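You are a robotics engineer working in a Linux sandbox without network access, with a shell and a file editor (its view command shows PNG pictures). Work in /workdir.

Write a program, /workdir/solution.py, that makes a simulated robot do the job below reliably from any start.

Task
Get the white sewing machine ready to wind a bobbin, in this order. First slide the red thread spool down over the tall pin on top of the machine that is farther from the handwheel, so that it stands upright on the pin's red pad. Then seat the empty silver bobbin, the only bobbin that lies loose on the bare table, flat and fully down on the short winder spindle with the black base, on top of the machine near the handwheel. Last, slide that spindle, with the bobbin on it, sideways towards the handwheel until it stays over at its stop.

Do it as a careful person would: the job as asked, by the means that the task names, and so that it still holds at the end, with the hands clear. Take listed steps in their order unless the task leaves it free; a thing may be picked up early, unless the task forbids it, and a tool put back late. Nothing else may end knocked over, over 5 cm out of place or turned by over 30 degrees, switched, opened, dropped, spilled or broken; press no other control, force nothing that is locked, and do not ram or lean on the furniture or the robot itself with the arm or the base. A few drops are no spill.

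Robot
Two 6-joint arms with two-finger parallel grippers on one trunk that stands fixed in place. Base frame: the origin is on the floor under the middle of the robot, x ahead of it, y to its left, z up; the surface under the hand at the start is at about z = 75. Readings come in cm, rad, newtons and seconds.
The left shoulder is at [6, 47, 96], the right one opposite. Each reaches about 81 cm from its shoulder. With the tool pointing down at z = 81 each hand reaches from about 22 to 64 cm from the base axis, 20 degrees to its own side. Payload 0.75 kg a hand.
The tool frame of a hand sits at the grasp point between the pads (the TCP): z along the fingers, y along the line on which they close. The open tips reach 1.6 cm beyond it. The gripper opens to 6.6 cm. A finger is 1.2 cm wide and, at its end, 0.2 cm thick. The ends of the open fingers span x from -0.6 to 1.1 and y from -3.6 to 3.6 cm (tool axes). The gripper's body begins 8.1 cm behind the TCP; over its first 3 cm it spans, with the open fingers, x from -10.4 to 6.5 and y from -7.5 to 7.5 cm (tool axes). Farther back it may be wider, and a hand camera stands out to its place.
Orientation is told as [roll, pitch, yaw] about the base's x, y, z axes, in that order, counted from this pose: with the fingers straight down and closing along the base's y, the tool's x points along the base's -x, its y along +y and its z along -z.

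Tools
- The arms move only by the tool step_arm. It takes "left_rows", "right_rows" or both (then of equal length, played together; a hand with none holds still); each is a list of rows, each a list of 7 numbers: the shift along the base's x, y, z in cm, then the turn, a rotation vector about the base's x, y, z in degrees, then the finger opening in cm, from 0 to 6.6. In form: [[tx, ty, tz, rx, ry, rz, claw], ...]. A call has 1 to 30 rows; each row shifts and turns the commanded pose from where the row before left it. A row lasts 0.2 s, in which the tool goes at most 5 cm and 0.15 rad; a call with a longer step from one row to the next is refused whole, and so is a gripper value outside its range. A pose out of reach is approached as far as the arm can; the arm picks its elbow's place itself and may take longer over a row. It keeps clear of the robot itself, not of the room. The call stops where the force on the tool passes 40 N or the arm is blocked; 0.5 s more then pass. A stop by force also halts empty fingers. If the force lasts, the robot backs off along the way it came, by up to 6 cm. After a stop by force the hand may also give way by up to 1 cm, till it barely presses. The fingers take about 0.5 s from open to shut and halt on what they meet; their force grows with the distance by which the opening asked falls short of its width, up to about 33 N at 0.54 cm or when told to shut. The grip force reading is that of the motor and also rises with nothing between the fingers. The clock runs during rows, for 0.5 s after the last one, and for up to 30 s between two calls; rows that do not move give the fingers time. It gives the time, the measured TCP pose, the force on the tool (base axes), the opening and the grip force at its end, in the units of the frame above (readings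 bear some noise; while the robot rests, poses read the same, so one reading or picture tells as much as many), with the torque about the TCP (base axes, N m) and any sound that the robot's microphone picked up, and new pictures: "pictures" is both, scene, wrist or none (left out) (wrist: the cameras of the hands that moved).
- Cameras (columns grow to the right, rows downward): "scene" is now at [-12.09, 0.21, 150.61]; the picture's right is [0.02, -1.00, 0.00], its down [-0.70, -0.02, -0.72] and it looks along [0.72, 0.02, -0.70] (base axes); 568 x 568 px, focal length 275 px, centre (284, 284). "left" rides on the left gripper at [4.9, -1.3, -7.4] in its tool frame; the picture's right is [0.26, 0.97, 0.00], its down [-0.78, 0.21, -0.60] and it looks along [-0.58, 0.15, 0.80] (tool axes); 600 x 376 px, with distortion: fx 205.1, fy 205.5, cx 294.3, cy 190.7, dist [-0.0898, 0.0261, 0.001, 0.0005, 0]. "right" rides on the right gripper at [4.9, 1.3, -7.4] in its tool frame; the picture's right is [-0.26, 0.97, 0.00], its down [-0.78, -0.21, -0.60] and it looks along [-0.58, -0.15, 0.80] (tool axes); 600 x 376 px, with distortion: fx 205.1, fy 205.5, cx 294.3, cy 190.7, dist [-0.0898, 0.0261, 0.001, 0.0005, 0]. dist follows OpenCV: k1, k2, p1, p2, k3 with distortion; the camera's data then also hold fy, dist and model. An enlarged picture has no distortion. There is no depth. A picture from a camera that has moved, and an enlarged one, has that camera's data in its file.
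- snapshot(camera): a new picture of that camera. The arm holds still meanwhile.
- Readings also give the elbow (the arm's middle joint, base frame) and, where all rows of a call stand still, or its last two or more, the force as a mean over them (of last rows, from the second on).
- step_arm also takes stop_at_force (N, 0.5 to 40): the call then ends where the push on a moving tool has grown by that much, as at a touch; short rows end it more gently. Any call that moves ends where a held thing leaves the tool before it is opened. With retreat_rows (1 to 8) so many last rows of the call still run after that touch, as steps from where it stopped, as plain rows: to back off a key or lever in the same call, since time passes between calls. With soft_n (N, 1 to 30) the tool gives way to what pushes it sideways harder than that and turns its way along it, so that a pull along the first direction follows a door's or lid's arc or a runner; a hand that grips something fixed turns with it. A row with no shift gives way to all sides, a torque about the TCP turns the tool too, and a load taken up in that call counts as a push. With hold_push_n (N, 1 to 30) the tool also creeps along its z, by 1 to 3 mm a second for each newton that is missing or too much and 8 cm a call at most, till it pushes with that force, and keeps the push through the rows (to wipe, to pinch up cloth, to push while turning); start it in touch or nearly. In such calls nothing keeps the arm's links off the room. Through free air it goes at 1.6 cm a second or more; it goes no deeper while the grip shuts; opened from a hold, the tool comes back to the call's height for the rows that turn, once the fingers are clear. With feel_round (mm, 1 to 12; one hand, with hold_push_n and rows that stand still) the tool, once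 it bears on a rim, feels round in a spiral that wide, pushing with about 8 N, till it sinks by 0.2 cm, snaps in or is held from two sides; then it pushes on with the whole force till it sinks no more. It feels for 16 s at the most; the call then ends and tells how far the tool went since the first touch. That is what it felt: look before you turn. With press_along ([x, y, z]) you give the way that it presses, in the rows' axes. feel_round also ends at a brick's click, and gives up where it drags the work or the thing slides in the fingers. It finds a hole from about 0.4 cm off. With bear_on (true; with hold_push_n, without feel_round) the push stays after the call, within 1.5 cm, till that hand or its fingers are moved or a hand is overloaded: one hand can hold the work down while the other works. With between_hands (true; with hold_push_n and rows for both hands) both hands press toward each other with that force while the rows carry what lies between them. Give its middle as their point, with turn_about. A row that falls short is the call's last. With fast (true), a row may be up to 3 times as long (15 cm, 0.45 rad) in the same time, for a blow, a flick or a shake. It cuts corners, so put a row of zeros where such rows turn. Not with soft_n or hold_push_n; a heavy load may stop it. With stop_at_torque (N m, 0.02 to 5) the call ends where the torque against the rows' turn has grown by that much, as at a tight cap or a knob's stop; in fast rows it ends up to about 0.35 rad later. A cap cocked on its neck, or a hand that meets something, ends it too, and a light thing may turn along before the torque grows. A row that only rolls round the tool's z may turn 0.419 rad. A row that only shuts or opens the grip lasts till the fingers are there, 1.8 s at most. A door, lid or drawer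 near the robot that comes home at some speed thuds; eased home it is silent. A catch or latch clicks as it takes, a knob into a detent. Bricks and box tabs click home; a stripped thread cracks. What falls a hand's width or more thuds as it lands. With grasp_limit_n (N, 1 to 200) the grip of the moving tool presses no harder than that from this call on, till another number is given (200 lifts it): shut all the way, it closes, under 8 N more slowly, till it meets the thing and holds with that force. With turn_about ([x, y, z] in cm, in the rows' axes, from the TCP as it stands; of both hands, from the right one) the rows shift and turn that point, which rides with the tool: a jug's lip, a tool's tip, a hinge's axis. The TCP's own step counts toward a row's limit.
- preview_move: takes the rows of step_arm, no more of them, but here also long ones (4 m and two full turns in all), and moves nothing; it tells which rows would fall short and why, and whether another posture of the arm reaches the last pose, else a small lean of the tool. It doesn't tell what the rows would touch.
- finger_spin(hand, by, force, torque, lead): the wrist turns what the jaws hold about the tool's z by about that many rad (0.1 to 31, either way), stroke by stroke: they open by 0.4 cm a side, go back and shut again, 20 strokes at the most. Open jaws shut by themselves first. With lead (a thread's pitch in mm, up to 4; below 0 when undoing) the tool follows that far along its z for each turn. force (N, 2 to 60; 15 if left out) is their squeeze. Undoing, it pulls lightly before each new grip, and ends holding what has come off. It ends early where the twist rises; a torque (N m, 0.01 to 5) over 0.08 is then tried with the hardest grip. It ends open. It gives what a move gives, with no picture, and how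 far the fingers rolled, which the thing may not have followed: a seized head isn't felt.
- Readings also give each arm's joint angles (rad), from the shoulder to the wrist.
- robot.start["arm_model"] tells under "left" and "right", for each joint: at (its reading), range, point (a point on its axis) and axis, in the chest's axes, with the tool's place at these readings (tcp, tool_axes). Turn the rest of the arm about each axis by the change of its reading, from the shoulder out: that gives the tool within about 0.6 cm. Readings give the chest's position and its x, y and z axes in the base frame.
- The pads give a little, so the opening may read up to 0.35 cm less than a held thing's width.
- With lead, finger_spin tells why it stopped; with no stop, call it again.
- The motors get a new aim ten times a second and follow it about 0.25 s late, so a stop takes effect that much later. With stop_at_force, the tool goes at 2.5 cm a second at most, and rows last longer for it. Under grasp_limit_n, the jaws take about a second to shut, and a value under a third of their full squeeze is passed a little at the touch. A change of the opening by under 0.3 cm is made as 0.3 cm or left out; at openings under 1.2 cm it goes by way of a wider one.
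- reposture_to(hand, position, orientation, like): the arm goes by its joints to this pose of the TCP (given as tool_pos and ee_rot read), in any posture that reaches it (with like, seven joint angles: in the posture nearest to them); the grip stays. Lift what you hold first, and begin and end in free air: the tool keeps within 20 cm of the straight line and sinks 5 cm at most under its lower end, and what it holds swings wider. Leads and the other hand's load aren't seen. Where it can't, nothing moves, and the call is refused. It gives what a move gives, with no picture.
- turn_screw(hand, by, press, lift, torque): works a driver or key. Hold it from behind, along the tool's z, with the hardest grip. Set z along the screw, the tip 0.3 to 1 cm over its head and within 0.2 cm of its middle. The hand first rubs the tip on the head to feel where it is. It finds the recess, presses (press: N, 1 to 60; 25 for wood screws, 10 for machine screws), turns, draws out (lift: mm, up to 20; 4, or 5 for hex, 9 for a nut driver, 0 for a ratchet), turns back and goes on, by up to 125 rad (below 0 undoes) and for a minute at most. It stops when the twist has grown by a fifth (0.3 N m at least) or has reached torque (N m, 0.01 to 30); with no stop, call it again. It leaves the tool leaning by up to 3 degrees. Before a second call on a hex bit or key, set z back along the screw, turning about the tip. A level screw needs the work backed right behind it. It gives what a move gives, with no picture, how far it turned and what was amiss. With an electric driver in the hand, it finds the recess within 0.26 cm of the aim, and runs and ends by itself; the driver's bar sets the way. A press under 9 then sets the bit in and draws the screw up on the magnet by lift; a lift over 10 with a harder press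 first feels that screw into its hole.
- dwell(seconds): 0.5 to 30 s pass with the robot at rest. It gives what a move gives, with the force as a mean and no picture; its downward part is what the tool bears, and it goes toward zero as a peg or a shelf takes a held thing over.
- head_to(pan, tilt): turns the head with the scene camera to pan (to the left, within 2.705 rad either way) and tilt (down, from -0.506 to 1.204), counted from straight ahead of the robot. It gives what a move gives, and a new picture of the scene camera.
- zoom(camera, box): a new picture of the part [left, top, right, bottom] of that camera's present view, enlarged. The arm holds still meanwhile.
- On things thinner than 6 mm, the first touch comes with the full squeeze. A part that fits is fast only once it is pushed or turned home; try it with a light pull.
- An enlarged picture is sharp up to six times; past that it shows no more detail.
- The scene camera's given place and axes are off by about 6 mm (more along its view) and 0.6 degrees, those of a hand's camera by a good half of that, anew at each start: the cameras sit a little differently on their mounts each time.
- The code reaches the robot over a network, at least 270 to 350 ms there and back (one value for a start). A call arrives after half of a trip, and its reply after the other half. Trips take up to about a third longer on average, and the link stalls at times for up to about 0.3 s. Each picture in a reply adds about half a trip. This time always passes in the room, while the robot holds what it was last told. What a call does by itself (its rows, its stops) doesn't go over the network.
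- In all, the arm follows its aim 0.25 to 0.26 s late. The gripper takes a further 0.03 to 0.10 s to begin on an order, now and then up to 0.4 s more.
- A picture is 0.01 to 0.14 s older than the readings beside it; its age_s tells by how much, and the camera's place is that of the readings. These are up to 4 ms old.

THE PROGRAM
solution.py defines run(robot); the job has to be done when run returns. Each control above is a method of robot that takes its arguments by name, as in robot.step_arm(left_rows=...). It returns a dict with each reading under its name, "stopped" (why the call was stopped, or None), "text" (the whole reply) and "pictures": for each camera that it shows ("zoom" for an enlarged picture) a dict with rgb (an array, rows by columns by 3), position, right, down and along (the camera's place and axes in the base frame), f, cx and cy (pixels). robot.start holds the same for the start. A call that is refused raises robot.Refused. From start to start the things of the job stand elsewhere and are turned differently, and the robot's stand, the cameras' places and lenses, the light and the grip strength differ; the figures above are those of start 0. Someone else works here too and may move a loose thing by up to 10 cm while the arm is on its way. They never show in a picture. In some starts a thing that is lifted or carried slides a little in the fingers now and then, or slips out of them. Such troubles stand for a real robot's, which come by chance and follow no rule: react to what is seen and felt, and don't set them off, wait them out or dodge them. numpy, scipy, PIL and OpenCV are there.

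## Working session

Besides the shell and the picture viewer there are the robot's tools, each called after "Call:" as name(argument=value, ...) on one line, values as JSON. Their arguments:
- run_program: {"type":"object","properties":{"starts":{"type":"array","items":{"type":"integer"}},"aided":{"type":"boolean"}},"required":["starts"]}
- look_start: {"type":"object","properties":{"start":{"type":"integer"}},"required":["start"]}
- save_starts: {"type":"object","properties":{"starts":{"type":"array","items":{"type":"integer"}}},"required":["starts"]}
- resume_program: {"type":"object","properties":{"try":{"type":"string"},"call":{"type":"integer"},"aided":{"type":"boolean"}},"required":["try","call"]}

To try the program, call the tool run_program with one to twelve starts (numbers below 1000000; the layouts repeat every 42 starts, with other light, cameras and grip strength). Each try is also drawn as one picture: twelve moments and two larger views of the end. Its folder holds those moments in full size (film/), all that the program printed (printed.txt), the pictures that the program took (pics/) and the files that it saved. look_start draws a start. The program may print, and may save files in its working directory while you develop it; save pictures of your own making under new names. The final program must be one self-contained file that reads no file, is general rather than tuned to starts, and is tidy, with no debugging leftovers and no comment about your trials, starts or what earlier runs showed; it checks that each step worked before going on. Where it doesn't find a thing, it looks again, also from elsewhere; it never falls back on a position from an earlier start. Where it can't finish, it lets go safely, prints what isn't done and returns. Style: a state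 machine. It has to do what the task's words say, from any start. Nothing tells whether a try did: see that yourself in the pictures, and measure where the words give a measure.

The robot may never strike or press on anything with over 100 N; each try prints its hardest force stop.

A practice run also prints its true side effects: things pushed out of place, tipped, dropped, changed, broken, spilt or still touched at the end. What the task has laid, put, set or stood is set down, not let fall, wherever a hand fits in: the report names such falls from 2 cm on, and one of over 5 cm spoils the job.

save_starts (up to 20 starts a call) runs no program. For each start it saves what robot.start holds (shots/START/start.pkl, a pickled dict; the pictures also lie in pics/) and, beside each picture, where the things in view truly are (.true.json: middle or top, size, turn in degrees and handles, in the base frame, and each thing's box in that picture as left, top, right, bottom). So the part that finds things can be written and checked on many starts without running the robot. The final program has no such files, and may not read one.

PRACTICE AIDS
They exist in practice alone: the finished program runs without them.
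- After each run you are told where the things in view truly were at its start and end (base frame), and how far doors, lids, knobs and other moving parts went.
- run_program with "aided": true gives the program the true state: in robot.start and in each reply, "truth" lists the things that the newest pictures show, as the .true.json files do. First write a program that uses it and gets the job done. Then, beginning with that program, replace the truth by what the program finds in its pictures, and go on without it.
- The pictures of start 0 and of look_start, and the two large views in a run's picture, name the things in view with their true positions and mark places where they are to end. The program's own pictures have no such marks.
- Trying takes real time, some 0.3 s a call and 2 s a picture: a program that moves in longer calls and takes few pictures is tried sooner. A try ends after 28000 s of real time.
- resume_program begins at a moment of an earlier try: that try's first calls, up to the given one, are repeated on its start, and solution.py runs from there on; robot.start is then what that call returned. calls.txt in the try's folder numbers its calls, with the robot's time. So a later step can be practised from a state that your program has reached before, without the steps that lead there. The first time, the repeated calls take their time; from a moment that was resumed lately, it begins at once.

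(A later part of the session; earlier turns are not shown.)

```bash
cd /workdir && cat src/60_job.py
```

```text
# ---------------------------------------------------------------- the job

MOST_ROUNDS, MOST_SETBACKS, SETBACKS_PER_HOLD = 24, 30, 5
SEATED = 0.12
TILT, LANDING = 6 * DEG, 0.15
NEAR, ENTERED, CAUGHT = 0.18, -0.12, -0.7


class Job:
    """A state machine: each state does one step, checks it, and returns the next state."""

    def __init__(self, robot):
        self.head, self.arms = Head(robot), [Arm(robot, side) for side in ('left', 'right')]
        self.troubles = (Setback, robot.Refused)
        self.machine = None          # its pose as the head sees it
        self.mounted = {}            # the items on their posts, with their offsets from the seats
        self.neighbours = []         # other things that stand near the item
        self.last_seen, self.handled = {}, set()
        self.misses, self.shunned = [], []       # where the item was looked for in vain; hand poses that failed
        self.item = self.pose = None             # what is being worked on, and where the head sees it
        self.arm = self.hold = self.hand = None  # who does it, the item's pose in its hand, the hand's goal
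        self.site = None             # the machine's pose as that hand's camera sees it
        self.relay = None            # where on the table the item is to change hands, if it is
        self.in_close = False        # whether the hand is in among things
        self.rounds = self.setbacks = self.setbacks_at_pick = 0

    def run(self):
        state = self.survey
        while state and self.setbacks < MOST_SETBACKS + 8:
            try:
                state = state()
            except self.troubles as trouble:
                print(f'{state.__name__}: {trouble}')
                self.setbacks += 1
                state = self.recover
        print('Not done: ' + '; '.join(self.undone()) if self.undone() else 'The machine is ready to wind a bobbin.')

    def undone(self):
        steps = {'the red spool on its pin': self.is_seated(RED_SPOOL),
                 'the bobbin on the winder': self.is_seated(EMPTY_BOBBIN),
                 'the winder over at its stop': self.slid() > WINDER_TRAVEL - 0.15}
        return [step for step, done in steps.items() if not done]

    def is_seated(self, item):
        return item in self.mounted and self.mounted[item][2] < SEATED

    def slid(self):
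        return -self.mounted[EMPTY_BOBBIN][1] if EMPTY_BOBBIN in self.mounted else 0.0

    # ---- the surroundings

    def room(self, target=None):
        """What is in the way, but for the post that `target` goes on."""
        posts = [post for post in (*PIN_SOLIDS, SPINDLE_SOLID) if not (target and post is target.post)]
        loads = [item.body(item.on_post(frame(), at)) for item, at in self.mounted.items() if item is not target]
        obstacles = placed([*MACHINE_BODY, *MACHINE_FITTINGS, *posts, *loads], self.machine) + TRUNK + self.neighbours
        return Room([TABLE_TOP, MACHINE_TOP.at(self.machine)], obstacles, self.shunned)

    def blockers(self):
        """What may hide a loose thing from a camera."""
        return placed(MACHINE_BODY, self.machine) + TRUNK[:1]

    def travel(self, arm, joints):
        other, = (each for each in self.arms if each is not arm)
        floors, obstacles, _ = self.room()
        obstacles += [*floors, BEHIND_MACHINE.at(self.machine), *other.solids(other.joints, other.gap)]
        load = [self.item.body(self.hold)] if arm.is_holding() else []
        arm.swing_through(route(arm, joints, obstacles, load))

    def park(self, arm):
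        if abs(arm.joints - arm.resting()).max() > 0.1:
            self.travel(arm, arm.resting())

    def plan_mounting(self, pose):
        return plan_transfer(self.arms, self.item, pose, self.item.on_post(self.machine), place_path,
                             self.room(), self.room(self.item))

    def plan_relay(self):
        """Plan to put the item where an arm that reaches its post can take it up."""
        for spot in self.bare_spots():
            pose = frame(spot + self.item.half * Z)
            plan = self.plan_mounting(pose) and plan_transfer(self.arms, self.item, self.pose, pose, set_down_path,
                                                              self.room(), self.room())
            if plan:
                self.relay = spot
                return plan
        return None

    def bare_spots(self):
        """Places on the table in front of the machine, the barest first."""
        spots = carry(self.machine, list(itertools.product((-26, -21, -16), np.arange(-15, 16, 5), [TABLE - PAD_HEIGHT])))
        view = self.head.look(spots.mean(0), 22, self.blockers())
        return sorted(spots[view.shows(spots)], key=lambda spot: clutter(view, spot))

    # ---- looking for the item

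    def searches(self, near):
        """Views that cover the table, nearest to a place first, each with the spots on which it may show the item."""
        centres = sorted((np.array([x, y, TABLE]) for x in (33, 60) for y in np.arange(-70, 71, 28)),
                         key=lambda centre: np.linalg.norm(centre - near))
        patches = [patch(centre) for centre in (near, *centres)]
        if self.item in self.handled:
            ledges = [(-2, y, z) for z, ys in ((-0.1, (-10, 0, 10, 17)), (-21.4, (4, 12, 20))) for y in ys]
            patches.insert(1, carry(self.machine, ledges))
        for spots in patches:
            yield self.head.look(spots.mean(0), 20, self.blockers()), spots
            if spots is patches[0]:
                yield from self.close_look(spots)
        for spots in patches[1:]:
            yield from self.close_look(spots)

    def close_look(self, spots):
        look = plan_look(self.arms, spots.mean(0), self.room())
        if look:
            self.arm, joints = look
            self.travel(self.arm, joints)
            view = self.arm.look(np.vstack([ball(spot, 4) for spot in spots]), self.blockers())
            self.park(self.arm)
            yield view, spots

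    def note_neighbours(self):
        place = np.append(self.pose[:2, 3], TABLE)
        view = self.head.look(place, 18, self.blockers())
        fits = resting_fits(view, ANY_SPOOL, RED_SPOOL, patch(place), False)
        self.neighbours = [RED_SPOOL.body(fit.pose) for fit in fits
                           if fit.quality > GOOD and np.linalg.norm((fit.pose - self.pose)[:2, 3]) > 2]

    # ---- what the working hand sees

    def sight_item(self, pose, doubt):
        """The resting item's pose for this hand, near the given one."""
        arm, item = self.arm, self.item
        view = arm.look(item.surroundings(pose, doubt))
        depth = doubt / np.linalg.norm(pose[:3, 3] - arm.place + 10 * arm.pose[:3, 2])
        leans = np.linspace(-1, 1, 5) * (2 + 1.5 * doubt) * DEG
        fit = view and view.matches(
            item.shape, view.variants(item.shape, pose, np.linspace(-depth, depth, 7) / 1.5, leans, (-5 * DEG, 0, 5 * DEG)),
            Slack(5 * DEG, 2.0), view.span(doubt, pose[:3, 3]), tries=8, pulls=(8, 20))[0]
        if not fit or not is_item(view, item, fit, item in self.mounted):
            self.misses.append(self.pose[:3, 3])
            raise Setback(f'the {item.name} isn\'t where it was')
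        turn = at_rest(fit.pose)
        arm.untwist(turn)
        seen = turned(fit.pose, turn, arm.place)
        axis = seen[:3, 2] * np.sign(seen[:3, 2] @ pose[:3, 2])
        return frame(seen[:3, 3], rot(swing(pose[:3, 2], axis)) @ pose[:3, :3])

    def sight_hold(self):
        """Look at how the item sits in the fingers; whether that is as was thought."""
        arm, item = self.arm, self.item
        if not arm.is_holding():
            raise Setback(f'the {item.name} isn\'t in the hand')
        pose, axes = arm.pose @ self.hold, arm.pose[:3, :3]
        view = arm.look(item.surroundings(pose, 1.2))
        slack = Slack(np.array([3, 10, 3]) * DEG, [0.5, 0.2, 0.5], arm.place, axes)
        for tilts in (np.arange(-12, 13, 4), np.arange(-87, 88, 6)):
            guesses = [turned(guess, tilt * DEG * axes[:, 1], pose[:3, 3]) for tilt in tilts
                       for guess in view.variants(item.shape, pose, np.linspace(-0.1, 0.1, 7))]
            fit = view.matches(item.shape, guesses, slack, view.span(1.2, pose[:3, 3]), view.pose[:3, 2], 6, (8, 20))[0]
            if fit.quality > GOOD + 0.1:
                break
        if fit.quality < GOOD:
            raise Setback(f'the {item.name} can\'t be made out in the hand')
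        return self.note_hold(fit.pose)

    def note_hold(self, pose):
        old, seen = self.hold, inverse(self.arm.pose) @ pose
        turn = swing(old[:3, 2], seen[:3, 2] * np.sign(seen[:3, 2] @ old[:3, 2]))
        self.hold = frame(seen[:3, 3], rot(turn) @ old[:3, :3])
        return np.linalg.norm(turn) < 4 * DEG and np.linalg.norm((seen - old)[:3, 3]) < 0.3

    def note_site(self, fit):
        if fit.quality < GOOD:
            raise Setback('the machine\'s top can\'t be made out')
        turn = rotvec(self.machine[:3, :3] @ fit.pose[:3, :3].T)
        self.arm.untwist(turn)
        self.site = turned(fit.pose, turn, self.arm.place)

    def site_view(self, points):
        loads = [item.body(item.on_post(self.site, at)) for item, at in self.mounted.items() if item is not self.item]
        return self.arm.look(points, loads)

    def measure(self):
        """Where the held item's foot is from the tip of its post, from one picture of both."""
        arm, item = self.arm, self.item
        pose = arm.pose @ self.hold
        view = self.site_view(np.vstack([item.surroundings(pose, 0.3), ball(carry(self.site, item.seat), 2.0)]))
        held = view.refine(item.shape, pose, Slack(3 * DEG, 0.2))
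        if held.quality < GOOD or not self.note_hold(held.pose):
            raise Setback(f'the {item.name} has shifted in the hand')
        view.blockers.append(item.body(held.pose))
        slack, guesses = Slack(1 * DEG, 0.3, held.pose[:3, 3]), view.variants(TOP, self.site, (-0.02, 0, 0.02))
        fits = [view.refine(TOP_FROM_NEAR, guess, slack, 13) for guess in guesses]
        fits += view.matches(TOP_FROM_NEAR, guesses, slack, view.span(0.6, pose[:3, 3]), pulls=(20,))
        self.note_site(max(fits, key=lambda fit: fit.quality))
        return self.foot()

    def foot(self):
        return self.site[:3, :3] @ self.item.offset(self.site, self.arm.pose @ self.hold) - self.item.post_length * Z

    def hand_over_post(self, foot, tilt=(0, 0, 0)):
        """The hand's pose that has the item's foot there, from the post's tip, and the item upright but for a tilt."""
        axis = self.hand[:3, :3] @ self.hold[:3, 2]
        hand = frame(axes=rot(tilt) @ rot(swing(axis, np.sign(axis[2]) * Z)) @ self.hand[:3, :3])
        tip = self.item.post_length * Z - self.item.offset(self.site, hand @ self.hold)
        return shifted(hand, self.site[:3, :3] @ tip + foot)

    def back_off(self):
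        """Let go, and draw the hand back from what it is near."""
        arm, self.in_close = self.arm, False
        if arm.claw == 0:
            arm.nudge(np.zeros(3), relax=(1, 1, 1))
            arm.set_claw(2 * self.item.radius + LOOSE)
        arm.glide(backed(arm.pose, 3, 1))
        arm.glide(backed(arm.pose, 3, 3))

    # ---- the states

    def survey(self):
        """Raise the hands, check their cameras, and find the machine."""
        for arm in self.arms:
            arm.claw = WIDE_OPEN
            for pitch in (60 * DEG, 35 * DEG, 10 * DEG):
                if not arm.calibrated:
                    arm.swing_through([arm.resting(pitch)])
                    arm.calibrate()
        for pan in (0, -0.5, 0.5):
            for guess in machine_guesses(self.head.lens if pan == 0 else self.head.turn(pan, 0.7))[:5]:
                fit = machine_in(self.head.look(carry(guess, TOP_MIDDLE), 10), guess, 5.0, 4 * DEG)
                if fit.quality > GOOD:
                    self.machine = frame([*fit.pose[:2, 3], PAD_HEIGHT], rot(heading(fit.pose[:3, 0]) * Z))
                    return self.inspect
        raise Setback('no sewing machine in sight')

    def inspect(self):
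        """With the arms out of the way, see how far the job has got and choose what comes next."""
        for arm in self.arms:
            self.park(arm)
        view = self.head.look(carry(self.machine, TOP_MIDDLE), 10)
        top = machine_in(view, self.machine, 2.5, 1.5 * DEG)
        offsets = {item: on_post_in(view, item, top.pose) for item in (RED_SPOOL, EMPTY_BOBBIN)}
        self.mounted = {item: offset for item, offset in offsets.items() if offset is not None}
        self.rounds += 1
        if not self.undone() or self.rounds > MOST_ROUNDS or self.setbacks >= MOST_SETBACKS:
            return None
        self.item = EMPTY_BOBBIN if self.is_seated(RED_SPOOL) else RED_SPOOL
        if self.item not in self.mounted:
            return self.find
        self.pose = self.item.on_post(self.machine, self.mounted[self.item])
        return self.approach

    def find(self):
        item = self.item
        near = self.last_seen.get(item, carry(self.machine, [*item.first_look, 0]))
        for view, spots in self.searches(np.append(near[:2], TABLE)):
            for fit in resting_fits(view, item.shape, item, spots, item in self.handled) if view else ():
                if is_item(view, item, fit) and sum(np.linalg.norm(fit.pose[:3, 3] - at) < 2 for at in self.misses) < 2:
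                    self.pose = turned(fit.pose, at_rest(fit.pose), fit.pose[:3, 3])
                    floor = min(spots[:, 2], key=lambda z: abs(z - self.pose[2, 3]))
                    self.pose[2, 3] = floor + item.rest_height(self.pose)
                    self.last_seen[item] = self.pose[:3, 3]
                    self.note_neighbours()
                    return self.approach
        self.misses = []
        raise Setback(f'the {item.name} is nowhere to be seen')

    def approach(self):
        """Choose the arm and its grip for what is to be done with the item, and bring the hand near it."""
        item, self.relay = self.item, None
        if item in self.mounted:
            goal = item.on_post(self.machine, -WINDER_TRAVEL * self.is_seated(item) * Y)
            plan = plan_shove(self.arms, item, self.pose, (goal - self.pose)[:3, 3], self.room(item))
        else:
            plan = self.plan_mounting(self.pose) or self.plan_relay()
        if not plan:
            raise Setback(f'the {item.name} is out of reach')
        self.arm, self.hand = plan.arm, plan.pick.hand
        self.arm.claw = item.opening
        self.travel(self.arm, plan.pick.joints[0])
        return self.grasp

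    def grasp(self):
        """Close in on the item under the hand's camera, and take it."""
        arm, item = self.arm, self.item
        self.hold = inverse(self.hand) @ self.pose
        pose = self.sight_item(self.sight_item(self.pose, 4.5), 0.8)
        self.in_close = True
        for back, up, leeway in ((3, 1.2, 0.3), (0.3, 0.3, 0.15), (0, 0, 0.1)):
            arm.settle(backed(pose @ inverse(self.hold), back, up), leeway, leeway, 5 * leeway)
            pose = self.sight_item(pose, 0.5 + 2 * leeway)
        self.hold, self.misses, self.setbacks_at_pick = inverse(arm.pose) @ pose, [], self.setbacks
        self.handled.add(item)
        arm.set_claw(0)
        self.sight_hold()
        if item in self.mounted:
            self.site = shifted(self.machine, (pose - self.pose)[:3, 3])
            return self.slide if self.is_seated(item) else self.lower
        arm.glide(shifted(arm.pose, 6 * Z))
        self.in_close = False
        return self.carry if self.relay is None else self.set_down

    def carry(self):
        """Bring the item above its post, and find the post with the hand's camera."""
        arm, item = self.arm, self.item
        self.sight_hold()
        move = best_move(arm, hands_round(item.on_post(self.machine), self.hold), lambda hand: place_path(item, hand),
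                         self.room(item), near=arm.joints)
        if not move:
            return self.set_down
        self.hand, self.site = move.hand, self.machine
        self.travel(arm, move.joints[0])
        if not self.sight_hold():
            raise Setback(f'the {item.name} has shifted in the hand')
        view = self.site_view(ball(carry(self.site, TOP_MIDDLE), 9))
        view.blockers.append(item.body(arm.pose @ self.hold))
        self.note_site(machine_in(view, self.site, 3.0, 5 * DEG, arm.place))
        return self.thread

    def thread(self):
        """Land the item, tilted, just beside the post's middle, and draw it across until the tip drops into its hole.

        It is drawn along the jaws, in which it can't tip, and away from the handwheel, so that the winder stays put.
        """
        arm, item = self.arm, self.item
        side = unit(self.hand[:3, 1] * [1, 1, 0])
        side *= -1 if side @ self.site[:3, 1] > 0 else 1
        self.in_close, stalls, draws, last = True, 0, 0, np.inf
        arm.settle(self.hand_over_post(0.25 * self.foot() + 1.7 * Z), 0.5, 0.8, 1.5)
        self.measure()
        arm.settle(self.hand_over_post(LANDING * side + 1.6 * Z, TILT * np.cross(Z, side)), 0.25, 0.5, 0.5)
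        for _ in range(50):
            foot = self.measure()
            gap, flat, along = foot[2], foot * [1, 1, 0], foot @ side
            stalls, last = stalls + 1 if gap < NEAR and last - gap < 0.03 else 0, gap
            if gap > NEAR:
                miss = LANDING * side - flat
                drop = np.clip(0.4 * gap + 0.1, 0.2, 0.6) if np.linalg.norm(miss) < 0.12 + 0.4 * gap else 0
                arm.nudge(0.6 * miss - drop * Z, relax=(0, 0.5, 0))
            elif np.linalg.norm(flat) > 0.45 or draws > 16:
                break
            elif gap < ENTERED:
                arm.nudge(-0.2 * Z, relax=(0.7, 0, 0))
                return self.lower
            elif stalls < 2:
                arm.nudge(-0.5 * (flat - along * side) - 0.2 * Z, relax=(0, 0.5 * (gap > NEAR / 2), 0))
            elif along < -0.12:
                break
            else:
                draws += 1
                arm.nudge(-0.5 * (flat - along * side) - 0.1 * side - 0.05 * Z)
        raise Setback(f'the {item.name} missed its post')

    def lower(self):
        """Right the item, and let it down the post until the seat bears it."""
        arm, item = self.arm, self.item
        stalls, last = 0, np.inf
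        for _ in range(20):
            gap = (self.foot() if item in self.mounted else self.measure())[2]
            if gap > ENTERED / 3:
                raise Setback(f'the {item.name} came off its post')
            if gap < CAUGHT:
                self.mounted[item] = (gap + item.post_length) * Z
            stalls, last = stalls + 1 if last - gap < 0.08 else 0, gap
            if stalls >= (2 if gap + item.post_length < 0.3 else 5):
                break
            arm.glide(self.hand_over_post((gap - np.clip(0.5 * (gap + item.post_length), 0.35, 0.9)) * Z), 0.25)
        if item not in self.mounted:
            raise Setback(f'the {item.name} sticks on the tip of its post')
        return self.release

    def slide(self):
        """Move the winder, by the bobbin on it, towards the handwheel until it snaps over."""
        arm, way = self.arm, -self.machine[:3, 1]
        start, arm.heard = arm.place, ''
        for _ in range(20):
            moved = arm.place - start
            if 'click' in arm.heard or self.slid() + moved @ way > WINDER_TRAVEL:
                break
            arm.nudge(0.15 * way - 0.4 * (moved - (moved @ way) * way))
        self.mounted[self.item] = -WINDER_TRAVEL * Y
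        return self.release

    def set_down(self):
        """Put the held item on the table: at the relay's spot, or else back where it was."""
        arm, item = self.arm, self.item
        self.sight_hold()
        spot = np.append(self.pose[:2, 3], self.pose[2, 3] - item.rest_height(self.pose)) if self.relay is None else self.relay
        for pose in stances(item, spot, True):
            move = best_move(arm, hands_round(pose, self.hold), lambda hand: set_down_path(item, hand), self.room(),
                             near=arm.joints)
            if move:
                break
        else:
            self.relay = next((spot for spot in self.bare_spots() if self.relay is None or (spot != self.relay).any()), None)
            raise Setback(f'the {item.name} can\'t be set down there')
        self.travel(arm, move.joints[0])
        self.in_close, self.last_seen[item], stalls = True, spot, 0
        arm.settle(shifted(move.hand, 2 * Z), 0.4, 0.4)
        while stalls < 2 and arm.place[2] > move.hand[2, 3] - 2:
            height = arm.place[2]
            arm.glide(frame([*move.hand[:2, 3], height - 0.35], move.hand[:3, :3]), 0.2)
            sunk = height - arm.place[2]
            stalls = stalls + 1 + (arm.force[2] > 15) if sunk < 0.1 + 0.005 * arm.force[2] else 0
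        return self.release

    def release(self):
        self.back_off()
        return self.inspect

    def recover(self):
        """Get clear after a setback, and go on from what the hand still holds."""
        arm, giving_up = self.arm, self.setbacks >= MOST_SETBACKS
        if self.machine is None:
            return None if giving_up else self.survey
        if self.hand is not None:
            self.shunned.append(self.hand)
        if not arm or not arm.is_holding() or self.item in self.mounted:
            return self.release if self.in_close else self.inspect
        if self.in_close:
            self.in_close = False
            arm.glide(shifted(arm.pose, 3 * Z), 0.5)
        if giving_up or self.relay is not None or self.setbacks - self.setbacks_at_pick > SETBACKS_PER_HOLD:
            return self.set_down
        return self.carry


def run(robot):
    Job(robot).run()
```

```bash
cd /workdir && cat src/10_geometry.py src/20_vision.py src/30_shapes.py
```

```text
"""Get the sewing machine ready to wind a bobbin: spool on its pin, bobbin on the winder, winder over.

Lengths are in cm, angles in rad, poses are 4 x 4 matrices in the base frame unless said otherwise.
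"""
import itertools
from collections import namedtuple

import cv2
import numpy as np
from scipy.ndimage import gaussian_filter1d
from scipy.sparse.csgraph import dijkstra
from scipy.spatial import ConvexHull
from scipy.spatial.transform import Rotation

X, Y, Z = np.eye(3)
DEG = np.pi / 180


# ---------------------------------------------------------------- geometry

def unit(v):
    return v / np.maximum(np.linalg.norm(v, axis=-1, keepdims=True), 1e-12)


def rot(vector):
    return Rotation.from_rotvec(vector).as_matrix()


def rotvec(axes):
    return Rotation.from_matrix(axes).as_rotvec()


def frame(place=(0, 0, 0), axes=np.eye(3)):
    pose = np.eye(4)
    pose[:3, :3], pose[:3, 3] = axes, place
    return pose


def inverse(pose):
    return frame(-pose[:3, :3].T @ pose[:3, 3], pose[:3, :3].T)


def carry(pose, points):
    return np.asarray(points, float) @ pose[:3, :3].T + pose[:3, 3]


def shifted(pose, shift):
    return frame(shift) @ pose


def turned(pose, turn, pivot):
    return frame(pivot, rot(turn)) @ frame(-np.asarray(pivot)) @ pose


def swing(a, b):
    """The shortest turn that takes direction a to direction b."""
    axis = np.cross(a, b)
    return unit(axis) * np.arctan2(np.linalg.norm(axis), a @ b)


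def heading(v):
    return np.arctan2(v[1], v[0])


def level(angle):
    return np.array([np.cos(angle), np.sin(angle), 0.0])


def ball(centre, radius):
    """Points all round a place, to frame a picture with."""
    directions = unit(np.array([d for d in itertools.product((-1, 0, 1), repeat=3) if any(d)], float))
    return centre + radius * directions


class Solid:
    """A convex body, kept as its bounding planes and as points along its edges."""

    def __init__(self, normals, offsets, points):
        self.normals, self.offsets, self.points = normals, offsets, points
        self.low, self.high = points.min(0), points.max(0)

    @classmethod
    def hull(cls, corners, spacing=1.0):
        corners = np.asarray(corners, float)
        hull = ConvexHull(corners)
        planes = np.unique(hull.equations.round(6), axis=0)
        on = abs(corners @ planes[:, :3].T + planes[:, 3]) < 1e-3
        points = [np.linspace(corners[i], corners[j], 2 + int(np.linalg.norm(corners[i] - corners[j]) / spacing))
                  for i, j in itertools.combinations(hull.vertices, 2) if (on[i] & on[j]).sum() > 1]
        return cls(planes[:, :3], planes[:, 3], np.unique(np.vstack(points).round(6), axis=0))

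    @classmethod
    def box(cls, xs, ys, zs, spacing=1.5):
        return cls.hull(list(itertools.product(xs, ys, zs)), spacing)

    @classmethod
    def post(cls, x, y, z0, z1, radius, end_radius=None, sides=24):
        rim = np.array([level(a) for a in np.arange(sides) * 2 * np.pi / sides])
        return cls.hull(np.vstack([[x, y, z0] + radius * rim, [x, y, z1] + (end_radius or radius) * rim]))

    def at(self, pose):
        normals = self.normals @ pose[:3, :3].T
        return Solid(normals, self.offsets - normals @ pose[:3, 3], carry(pose, self.points))

    def distance(self, points):
        return (points @ self.normals.T + self.offsets).max(-1)

    def clearance(self, other, enough):
        """A lower bound on the gap to another solid, good to know up to `enough`."""
        apart = np.maximum(self.low - other.high, other.low - self.high).max()
        if apart >= enough:
            return apart
        return min(self.distance(other.points).min(), other.distance(self.points).min())

    def hides(self, eye, points, slack):
        """Which of the points lie behind the solid, grown by `slack`, as seen from the eye."""
        start = self.normals @ eye + self.offsets - slack
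        rate = (points - eye) @ self.normals.T
        crossing = -start / np.where(abs(rate) < 1e-9, 1e-9, rate)
        enter = np.where(rate < 0, crossing, 0).max(1)
        leave = np.where(rate >= 0, crossing, 1).min(1)
        return np.maximum(enter, 0) < np.minimum(leave, 1)


def placed(solids, pose):
    return [solid.at(pose) for solid in solids]


def clearance(movers, obstacles, enough=5.0):
    return min([enough] + [a.clearance(b, enough) for a in movers for b in obstacles])


# ---------------------------------------------------------------- fitting shapes to pictures
#
# A shape is a list of edges. An edge's cue tells how its inner side differs from its outer one:
# 'red' or 'pale' (more or less red), 'dark' or 'bright', or 'any'.

Outline = namedtuple('Outline', 'points tangents inward cues tags')
Fit = namedtuple('Fit', 'pose quality support')
POLARITY = {'red': (1, 0), 'pale': (-1, 0), 'dark': (0, -1), 'bright': (0, 1), 'any': (0, 0)}


class Ring:
    """A level circle or, with a thickness below it, the silhouette of a disc from above."""

    def __init__(self, x, y, z, radius, cue, count=32, tag='', thickness=0.0):
        self.cue, self.tag, self.thickness = cue, tag, thickness
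        self.out = np.array([level(a) for a in (np.arange(count) + 0.5) * 2 * np.pi / count])
        self.points = [x, y, z] + radius * self.out

    def trace(self, eye):
        near = ((eye - self.points) * self.out).sum(1, keepdims=True) > 0
        return self.points - near * self.thickness * Z, np.cross(Z, self.out), -self.out


class Flanks:
    """The two sides of an upright cylinder."""

    def __init__(self, x, y, z0, z1, radius, cue, count=10, tag=''):
        self.cue, self.tag, self.radius = cue, tag, radius
        self.axis = np.linspace([x, y, z0], [x, y, z1], 2 * count + 1)[1::2]

    def trace(self, eye):
        to_eye = eye - self.axis[0]
        half = np.arccos(min(1.0, self.radius / np.hypot(*to_eye[:2])))
        out = np.repeat([level(heading(to_eye) + half), level(heading(to_eye) - half)], len(self.axis), axis=0)
        return np.tile(self.axis, (2, 1)) + self.radius * out, np.tile(Z, (len(out), 1)), -out


class Shape:
    """Edges, the solids that may hide them, and how many of their points must show for a full score."""

    def __init__(self, edges, solids, enough=80):
        self.edges, self.solids, self.enough = edges, solids, enough

    def outline(self, pose, eye):
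        """The edge points that the shape itself doesn't hide."""
        eye = carry(inverse(pose), eye)
        traces = [edge.trace(eye) for edge in self.edges]
        points, tangents, inward = (np.vstack(part) for part in zip(*traces))
        counts = [len(trace[0]) for trace in traces]
        cues = np.repeat([POLARITY[edge.cue] for edge in self.edges], counts, axis=0)
        tags = np.repeat([edge.tag for edge in self.edges], counts)
        seen = np.ones(len(points), bool)
        for solid in self.solids:
            seen &= ~solid.hides(eye, points, -0.004)
        axes = pose[:3, :3].T
        return Outline(carry(pose, points[seen]), tangents[seen] @ axes, inward[seen] @ axes, cues[seen], tags[seen])


def camera_pose(picture):
    u, _, vt = np.linalg.svd(np.column_stack([picture['right'], picture['down'], picture['along']]))
    return frame(picture['position'], u @ vt)


def tones(rgb):
    """Redness and brightness, both as logarithms so that they hardly depend on the light."""
    rgb = rgb + 8
    return np.stack([np.log(2 * rgb[..., 0] / (rgb[..., 1] + rgb[..., 2])), np.log(rgb.mean(-1))], -1)


class View:
    """An enlarged picture, its camera's pose, and the solids that stand in the way."""

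    def __init__(self, picture, pose, blockers=()):
        self.rgb = picture['rgb'].astype(np.float32)
        self.pose, self.eye, self.blockers = pose, pose[:3, 3], list(blockers)
        self.focal = picture['f']
        self.centre = np.array([picture['cx'], picture['cy']]) - 0.5
        self.size = np.array(self.rgb.shape[1::-1])
        grain = np.median(abs(self.rgb - cv2.blur(self.rgb, (3, 3))))
        self.faint = 0.6 + 0.5 * grain
        self.fields = {}

    def project(self, points):
        local = carry(inverse(self.pose), points)
        return self.focal * local[..., :2] / np.maximum(local[..., 2:], 1e-3) + self.centre

    def ray(self, pixel):
        return unit(self.pose[:3, :3] @ np.append(pixel - self.centre, self.focal))

    def shows(self, points, margin=4):
        pixels = self.project(points)
        seen = ((pixels >= margin) & (pixels < self.size - margin)).all(1)
        for solid in self.blockers:
            seen &= ~solid.hides(self.eye, points, 0.04)
        return seen

    def sample(self, pixels):
        where = pixels.astype(np.float32).reshape(len(pixels), -1, 2)
        colours = cv2.remap(self.rgb, where, None, cv2.INTER_LINEAR, borderMode=cv2.BORDER_REPLICATE)
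        return colours.reshape(pixels.shape[:-1] + (3,))

    def trace(self, shape, pose, clip=True):
        """The shape's outline, with its pixels and their inward normals."""
        line = shape.outline(pose, self.eye)
        if clip:
            seen = self.shows(line.points)
            line = Outline(*(part[seen] for part in line))
        pixels = self.project(line.points)
        normals = unit(self.project(line.points + 0.01 * line.tangents) - pixels)[:, ::-1] * [1, -1]
        side = ((self.project(line.points + 0.01 * line.inward) - pixels) * normals).sum(1)
        return line, pixels, normals * np.where(side < 0, -1, 1)[:, None]

    def nearest_edges(self, pixels, normals, cues, reach):
        """How far along its normal each pixel lies from a fitting edge, and how clear that edge is."""
        steps = np.arange(-reach - 4, reach + 5)
        along = normals[:, ::-1] * [1, -1]
        grid = (pixels[:, None, None] + steps[:, None, None] * normals[:, None, None]
                + np.arange(-2, 3)[:, None] * along[:, None, None])
        profile = self.sample(grid).mean(2)
        slope = np.linalg.norm(gaussian_filter1d(profile, 1.0, axis=1, order=1), axis=2)
        before, peak, after = slope[:, 3:-5], slope[:, 4:-4], slope[:, 5:-3]
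        tone = tones(profile)
        contrast = ((tone[:, 6:-2] - tone[:, 2:-6]) * cues[:, None]).sum(2)
        fitting = np.where(cues.any(1)[:, None], np.clip(contrast / 0.12, 0, 1), 1)
        clear = ((peak >= before) & (peak > after)) * fitting * peak ** 2 / (peak ** 2 + self.faint ** 2)
        offset = steps[4:-4] + np.clip(0.5 * (before - after) / np.minimum(before - 2 * peak + after, -1e-6), -0.5, 0.5)
        best = (clear * peak ** 0.3 * np.exp(-(offset / reach) ** 2)).argmax(1)
        rows = np.arange(len(pixels))
        return offset[rows, best], clear[rows, best]

    def edge_fields(self, shrink):
        """Directions of the edges in redness, in brightness and (as doubled angles) in any colour."""
        if shrink not in self.fields:
            small = cv2.resize(cv2.GaussianBlur(self.rgb, (0, 0), 0.45 * shrink), None, fx=1 / shrink, fy=1 / shrink,
                               interpolation=cv2.INTER_AREA)
            gy, gx = np.gradient(tones(small), axis=(0, 1))
            scale = np.sqrt(gx ** 2 + gy ** 2 + 0.05 ** 2)
            cy, cx = np.gradient(small, axis=(0, 1))
            total = (cx ** 2 + cy ** 2).sum(2) + (2 * self.faint) ** 2
            layers = [*np.moveaxis(gx / scale, 2, 0), *np.moveaxis(gy / scale, 2, 0),
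                      (cx ** 2 - cy ** 2).sum(2) / total, 2 * (cx * cy).sum(2) / total]
            self.fields[shrink] = [cv2.GaussianBlur(layer.astype(np.float32), (0, 0), 0.8) for layer in layers]
        return self.fields[shrink]

    def slide(self, shape, pose, reach, shrink):
        """Slide the shape's outline over the picture: the best match and its shift in pixels."""
        line, pixels, normals = self.trace(shape, pose, clip=False)
        fields = self.edge_fields(shrink)
        span = int(reach / shrink) + 1
        match = np.zeros((2 * span + 1, 2 * span + 1), np.float32)
        height, width = fields[0].shape
        nx, ny = normals.T
        weights = np.column_stack([line.cues * nx[:, None], line.cues * ny[:, None],
                                   np.column_stack([nx * nx - ny * ny, 2 * nx * ny]) * ~line.cues.any(1)[:, None]])
        corners = np.rint(((pixels + 0.5) / shrink - 0.5).clip(-1e4, 1e4)).astype(int) - span
        for (u, v), weight in zip(corners, weights.astype(np.float32)):
            u0, u1, v0, v1 = max(u, 0), min(u + len(match), width), max(v, 0), min(v + len(match), height)
            if u0 < u1 and v0 < v1:
                for k in np.flatnonzero(weight):
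                    match[v0 - v:v1 - v, u0 - u:u1 - u] += weight[k] * fields[k][v0:v1, u0:u1]
        v, u = np.unravel_index(match.argmax(), match.shape)
        return match[v, u] / max(len(pixels), 1), (np.array([u, v]) - span) * shrink

    def refine(self, shape, guess, slack, reach=8):
        """Pull the shape onto the picture's edges, as far from the guess as the slack allows."""
        pose, pivot = guess, guess[:3, 3] if slack.pivot is None else slack.pivot
        for reach in [r for r in (32, 20, 13, 8, 5, 3, 2, 2) if r <= reach]:
            line, pixels, normals = self.trace(shape, pose)
            if len(pixels) < 16:
                return Fit(pose, 0.0, {})
            offset, clear = self.nearest_edges(pixels, normals, line.cues, reach)
            moves = [np.cross(axis, line.points - pivot) for axis in np.eye(3)] + list(np.eye(3))
            rates = np.column_stack([((self.project(line.points + 1e-4 * move) - pixels) * normals).sum(1) / 1e-4
                                     for move in moves])
            change, step = pose @ inverse(guess), np.zeros(6)
            strayed = np.append(rotvec(change[:3, :3]), carry(change, pivot) - pivot)
            for _ in range(4):
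                weight = clear / (1 + ((offset - rates @ step) / (0.3 * reach)) ** 2) ** 2 / 4
                step = np.linalg.solve(rates.T @ (rates * weight[:, None]) + slack.stiffness,
                                       rates.T @ (weight * offset) - slack.stiffness @ strayed)
            pose = shifted(turned(pose, step[:3], pivot), step[3:])
        found = clear * np.exp(-((offset - rates @ step) / 1.2) ** 2)
        return Fit(pose, found.sum() / max(len(found), shape.enough), {tag: found[line.tags == tag].mean() for tag in set(line.tags)})

    def matches(self, shape, guesses, slack, reach, plane=None, tries=3, pulls=(8,), shrink=2):
        """Search round each guess, `reach` pixels wide, and refine the likeliest; the best fit comes first.

        A guess is moved within the plane of that normal, or else swung about the eye.
        """
        fits = []
        for _, shift, guess in sorted(((*self.slide(shape, guess, reach, shrink), guess) for guess in guesses),
                                      key=lambda match: -match[0])[:tries]:
            middle = shape.outline(guess, self.eye).points.mean(0) - self.eye
            sight = self.ray(self.project(self.eye + middle) + shift)
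            if plane is None:
                guess = turned(guess, swing(unit(middle), sight), self.eye)
            else:
                guess = shifted(guess, sight * (middle @ plane) / (sight @ plane) - middle)
            fits += [self.refine(shape, guess, slack, pull) for pull in pulls]
        return sorted(fits, key=lambda fit: -fit.quality)

    def variants(self, shape, pose, depths, rolls=(0,), nods=(0,)):
        """The pose made nearer or farther by these shares, rolled about the line of sight, and tipped towards it."""
        middle = shape.outline(pose, self.eye).points.mean(0)
        sight = middle - self.eye
        return [turned(shifted(pose, depth * sight), roll * unit(sight) + nod * unit(np.cross(pose[:3, 2], sight)), middle)
                for depth, roll, nod in itertools.product(depths, rolls, nods)]

    def span(self, length, point):
        """How many pixels a length covers at that place."""
        return self.focal * length / np.linalg.norm(point - self.eye)


class Slack:
    """How far a pose may be turned about a pivot (else its origin), and shifted, along the given axes."""

    def __init__(self, turn, shift, pivot=None, axes=np.eye(3)):
        self.pivot, self.stiffness = pivot, np.zeros((6, 6))
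        for k, spread in ((0, turn), (3, shift)):
            self.stiffness[k:k + 3, k:k + 3] = axes @ np.diag(1 / (np.ones(3) * spread) ** 2) @ axes.T


# ---------------------------------------------------------------- the things

TABLE = 75.0

# Spool and bobbin: the origin is in the middle, z runs along the hole.
SPOOL_HALF, SPOOL_RADIUS = 2.4, 1.2
BOBBIN_HALF, BOBBIN_RADIUS = 0.575, 1.025


def spool_shape(thread):
    belly, shoulder, flange, neck = 1.16, 1.9, 2.165, 1.025
    edges = [Flanks(0, 0, -shoulder, shoulder, belly, thread, 20, 'thread')]
    solids = [Solid.post(0, 0, -shoulder, shoulder, belly)]
    for end in (-1, 1):
        edges += [Ring(0, 0, end * SPOOL_HALF, SPOOL_RADIUS, 'any', 40, 'face'),
                  Ring(0, 0, end * flange, SPOOL_RADIUS, 'any', 32, 'rim'),
                  Ring(0, 0, end * flange, neck, thread, 32, 'neck'),
                  Ring(0, 0, end * SPOOL_HALF, 0.35, 'dark', 12, 'hole')]
        solids += [Solid.post(0, 0, end * flange, end * SPOOL_HALF, SPOOL_RADIUS),
                   Solid.post(0, 0, end * shoulder, end * flange, belly, neck)]
    return Shape(edges, solids)


def bobbin_shape():
    flange, hub = 0.495, 0.4
    edges, solids = [Flanks(0, 0, -flange, flange, hub, 'any', 8, 'hub')], [Solid.post(0, 0, -flange, flange, hub)]
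    for end in (-1, 1):
        edges += [Ring(0, 0, end * BOBBIN_HALF, BOBBIN_RADIUS, 'any', 40, 'face'),
                  Ring(0, 0, end * flange, BOBBIN_RADIUS, 'any', 32, 'rim'),
                  Ring(0, 0, end * BOBBIN_HALF, 0.3, 'dark', 20, 'hole')]
        solids.append(Solid.post(0, 0, end * flange, end * BOBBIN_HALF, BOBBIN_RADIUS))
    return Shape(edges, solids)


# The machine: the origin is on the pad of the pin far from the handwheel, x to the back, -y to the handwheel.
PAD_HEIGHT, PIN_LENGTH = 104.6, 5.2
PINS = (0.0, -4.6)
SEAT = np.array([-1.8, -8.6, 0.3])
SPINDLE_LENGTH, WINDER_TRAVEL = 1.41, 0.8
STOP = (-1.8, -11.3)


def pin_shape(y):
    return Shape([Ring(0, y, 0, 1.3, 'red', 40, 'pad', 0.075), Flanks(0, y, 0.3, 3.7, 0.24, 'any', 8, 'pin'),
                  Flanks(0, y, 3.7, PIN_LENGTH, 0.24, 'any', 7, 'pin'), Ring(0, y, PIN_LENGTH, 0.24, 'any', 8, 'tip')],
                 [Solid.post(0, y, 0, PIN_LENGTH, 0.24)])


def winder_shape(slid):
    x, y, seat, point = SEAT[0], SEAT[1] - slid, SEAT[2], SEAT[2] + SPINDLE_LENGTH
    return Shape([Ring(x, y, seat - 0.01, 0.69, 'dark', 40, 'base', 0.08), Ring(x, y, point, 0.2, 'any', 12, 'point'),
                  Flanks(x, y, 0.6, 1.45, 0.28, 'any', 8, 'spindle')],
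                 [Solid.post(x, y, seat, 1.49, 0.28), Solid.post(x, y, 1.49, point, 0.28, 0.2)])


def joined(*shapes):
    return Shape([edge for shape in shapes for edge in shape.edges], [s for shape in shapes for s in shape.solids])


SPOOL, ANY_SPOOL, BOBBIN = spool_shape('red'), spool_shape('any'), bobbin_shape()
STOP_POST = Shape([Flanks(*STOP, 0.1, 0.85, 0.6, 'any', 6, 'stop'), Ring(*STOP, 1.13, 0.45, 'any', 20, 'stop')],
                  [Solid.post(*STOP, -0.1, 0.98, 0.6), Solid.post(*STOP, 0.98, 1.13, 0.6, 0.45)])
FIXED_TOP = joined(pin_shape(PINS[0]), pin_shape(PINS[1]), STOP_POST)
TOP = joined(FIXED_TOP, winder_shape(0))
TOP_FROM_NEAR = Shape(TOP.edges, TOP.solids, enough=30)
TOP_MIDDLE = np.array([-0.9, -5.4, 2.0])

MACHINE_BODY = [Solid.box((-10.2, 4.0), (-14.6, 24.2), (-29.6, -21.4)),
                Solid.box((-7.6, 3.6), (-14.6, 21.5), (-21.4, -0.8)),
                Solid.box((-10.5, -7), (-12, -3), (-24, -2.8)),
                Solid.box((-5.6, 2), (-17.5, -14), (-9.4, -1.8))]
MACHINE_TOP = Solid.box((-7.3, 3.3), (-14.3, 21.2), (-3, -0.05))
MACHINE_FITTINGS = [Solid.box((-6.7, -3), (-3.4, 12), (-0.1, 0.95)), Solid.post(-1.6, 7.8, -0.1, 0.9, 0.7, sides=8),
                    Solid.box((-4.2, -2.8), (-4.3, -2.9), (-0.1, 1.1)), Solid.box((-4.2, -2.8), (11.5, 12.9), (-0.1, 1.1)),
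                    Solid.post(*STOP, -0.1, 1.15, 0.62, sides=12)]
PIN_SOLIDS = [Solid.post(0, y, 0, PIN_LENGTH, 0.25, sides=8) for y in PINS]
SPINDLE_SOLID = Solid.post(*SEAT[:2], 0, SEAT[2] + SPINDLE_LENGTH, 0.3, sides=8)
BEHIND_MACHINE = Solid.box((16, 60), (-120, 120), (-30, 70), 500)
TABLE_TOP = Solid.box((-200, 200), (-200, 200), (TABLE - 50, TABLE), 500)


class Item(namedtuple('Item', 'name shape half radius opening pitch grips seat post post_length lookout first_look')):
    """A thing that goes on a post.

    It is best held at `pitch`. A grip tells where the fingers' lowest corner lies: so far beyond the thing's axis,
    so high above its foot. From `lookout` over the post's tip the hand's camera has a free view.
    """
    __hash__, __eq__ = object.__hash__, object.__eq__

    def body(self, pose):
        return Solid.post(0, 0, -self.half, self.half, self.radius + 0.045, sides=10).at(pose)

    def on_post(self, machine, offset=(0, 0, 0)):
        return machine @ frame(self.seat + self.half * Z + offset)

    def offset(self, machine, pose):
        """Where its foot is from the seat, in the machine's axes."""
        return carry(inverse(machine), pose[:3, 3] - self.half * pose[:3, 2] * np.sign(pose[2, 2])) - self.seat

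    def rest_height(self, pose):
        return self.half if abs(pose[2, 2]) > 0.7 else self.radius

    def surroundings(self, pose, margin):
        return np.vstack([ball(carry(pose, end * self.half * Z), self.radius + margin) for end in (-1, 1)])


RED_SPOOL = Item('red spool', SPOOL, SPOOL_HALF, SPOOL_RADIUS, opening=4.6, pitch=36 * DEG,
                 grips=((0.8, 2.3), (0.8, 2.8), (0.8, 3.5), (0.35, 2.8)), seat=np.zeros(3), post=PIN_SOLIDS[0],
                 post_length=PIN_LENGTH, lookout=2.8, first_look=(-14, 27))
EMPTY_BOBBIN = Item('bobbin', BOBBIN, BOBBIN_HALF, BOBBIN_RADIUS, opening=3.8, pitch=52 * DEG,
                    grips=((0.25, 0.2), (0.05, 0.4), (0.0, 0.65)), seat=SEAT, post=SPINDLE_SOLID,
                    post_length=SPINDLE_LENGTH, lookout=5.0, first_look=(-14, -22))
```

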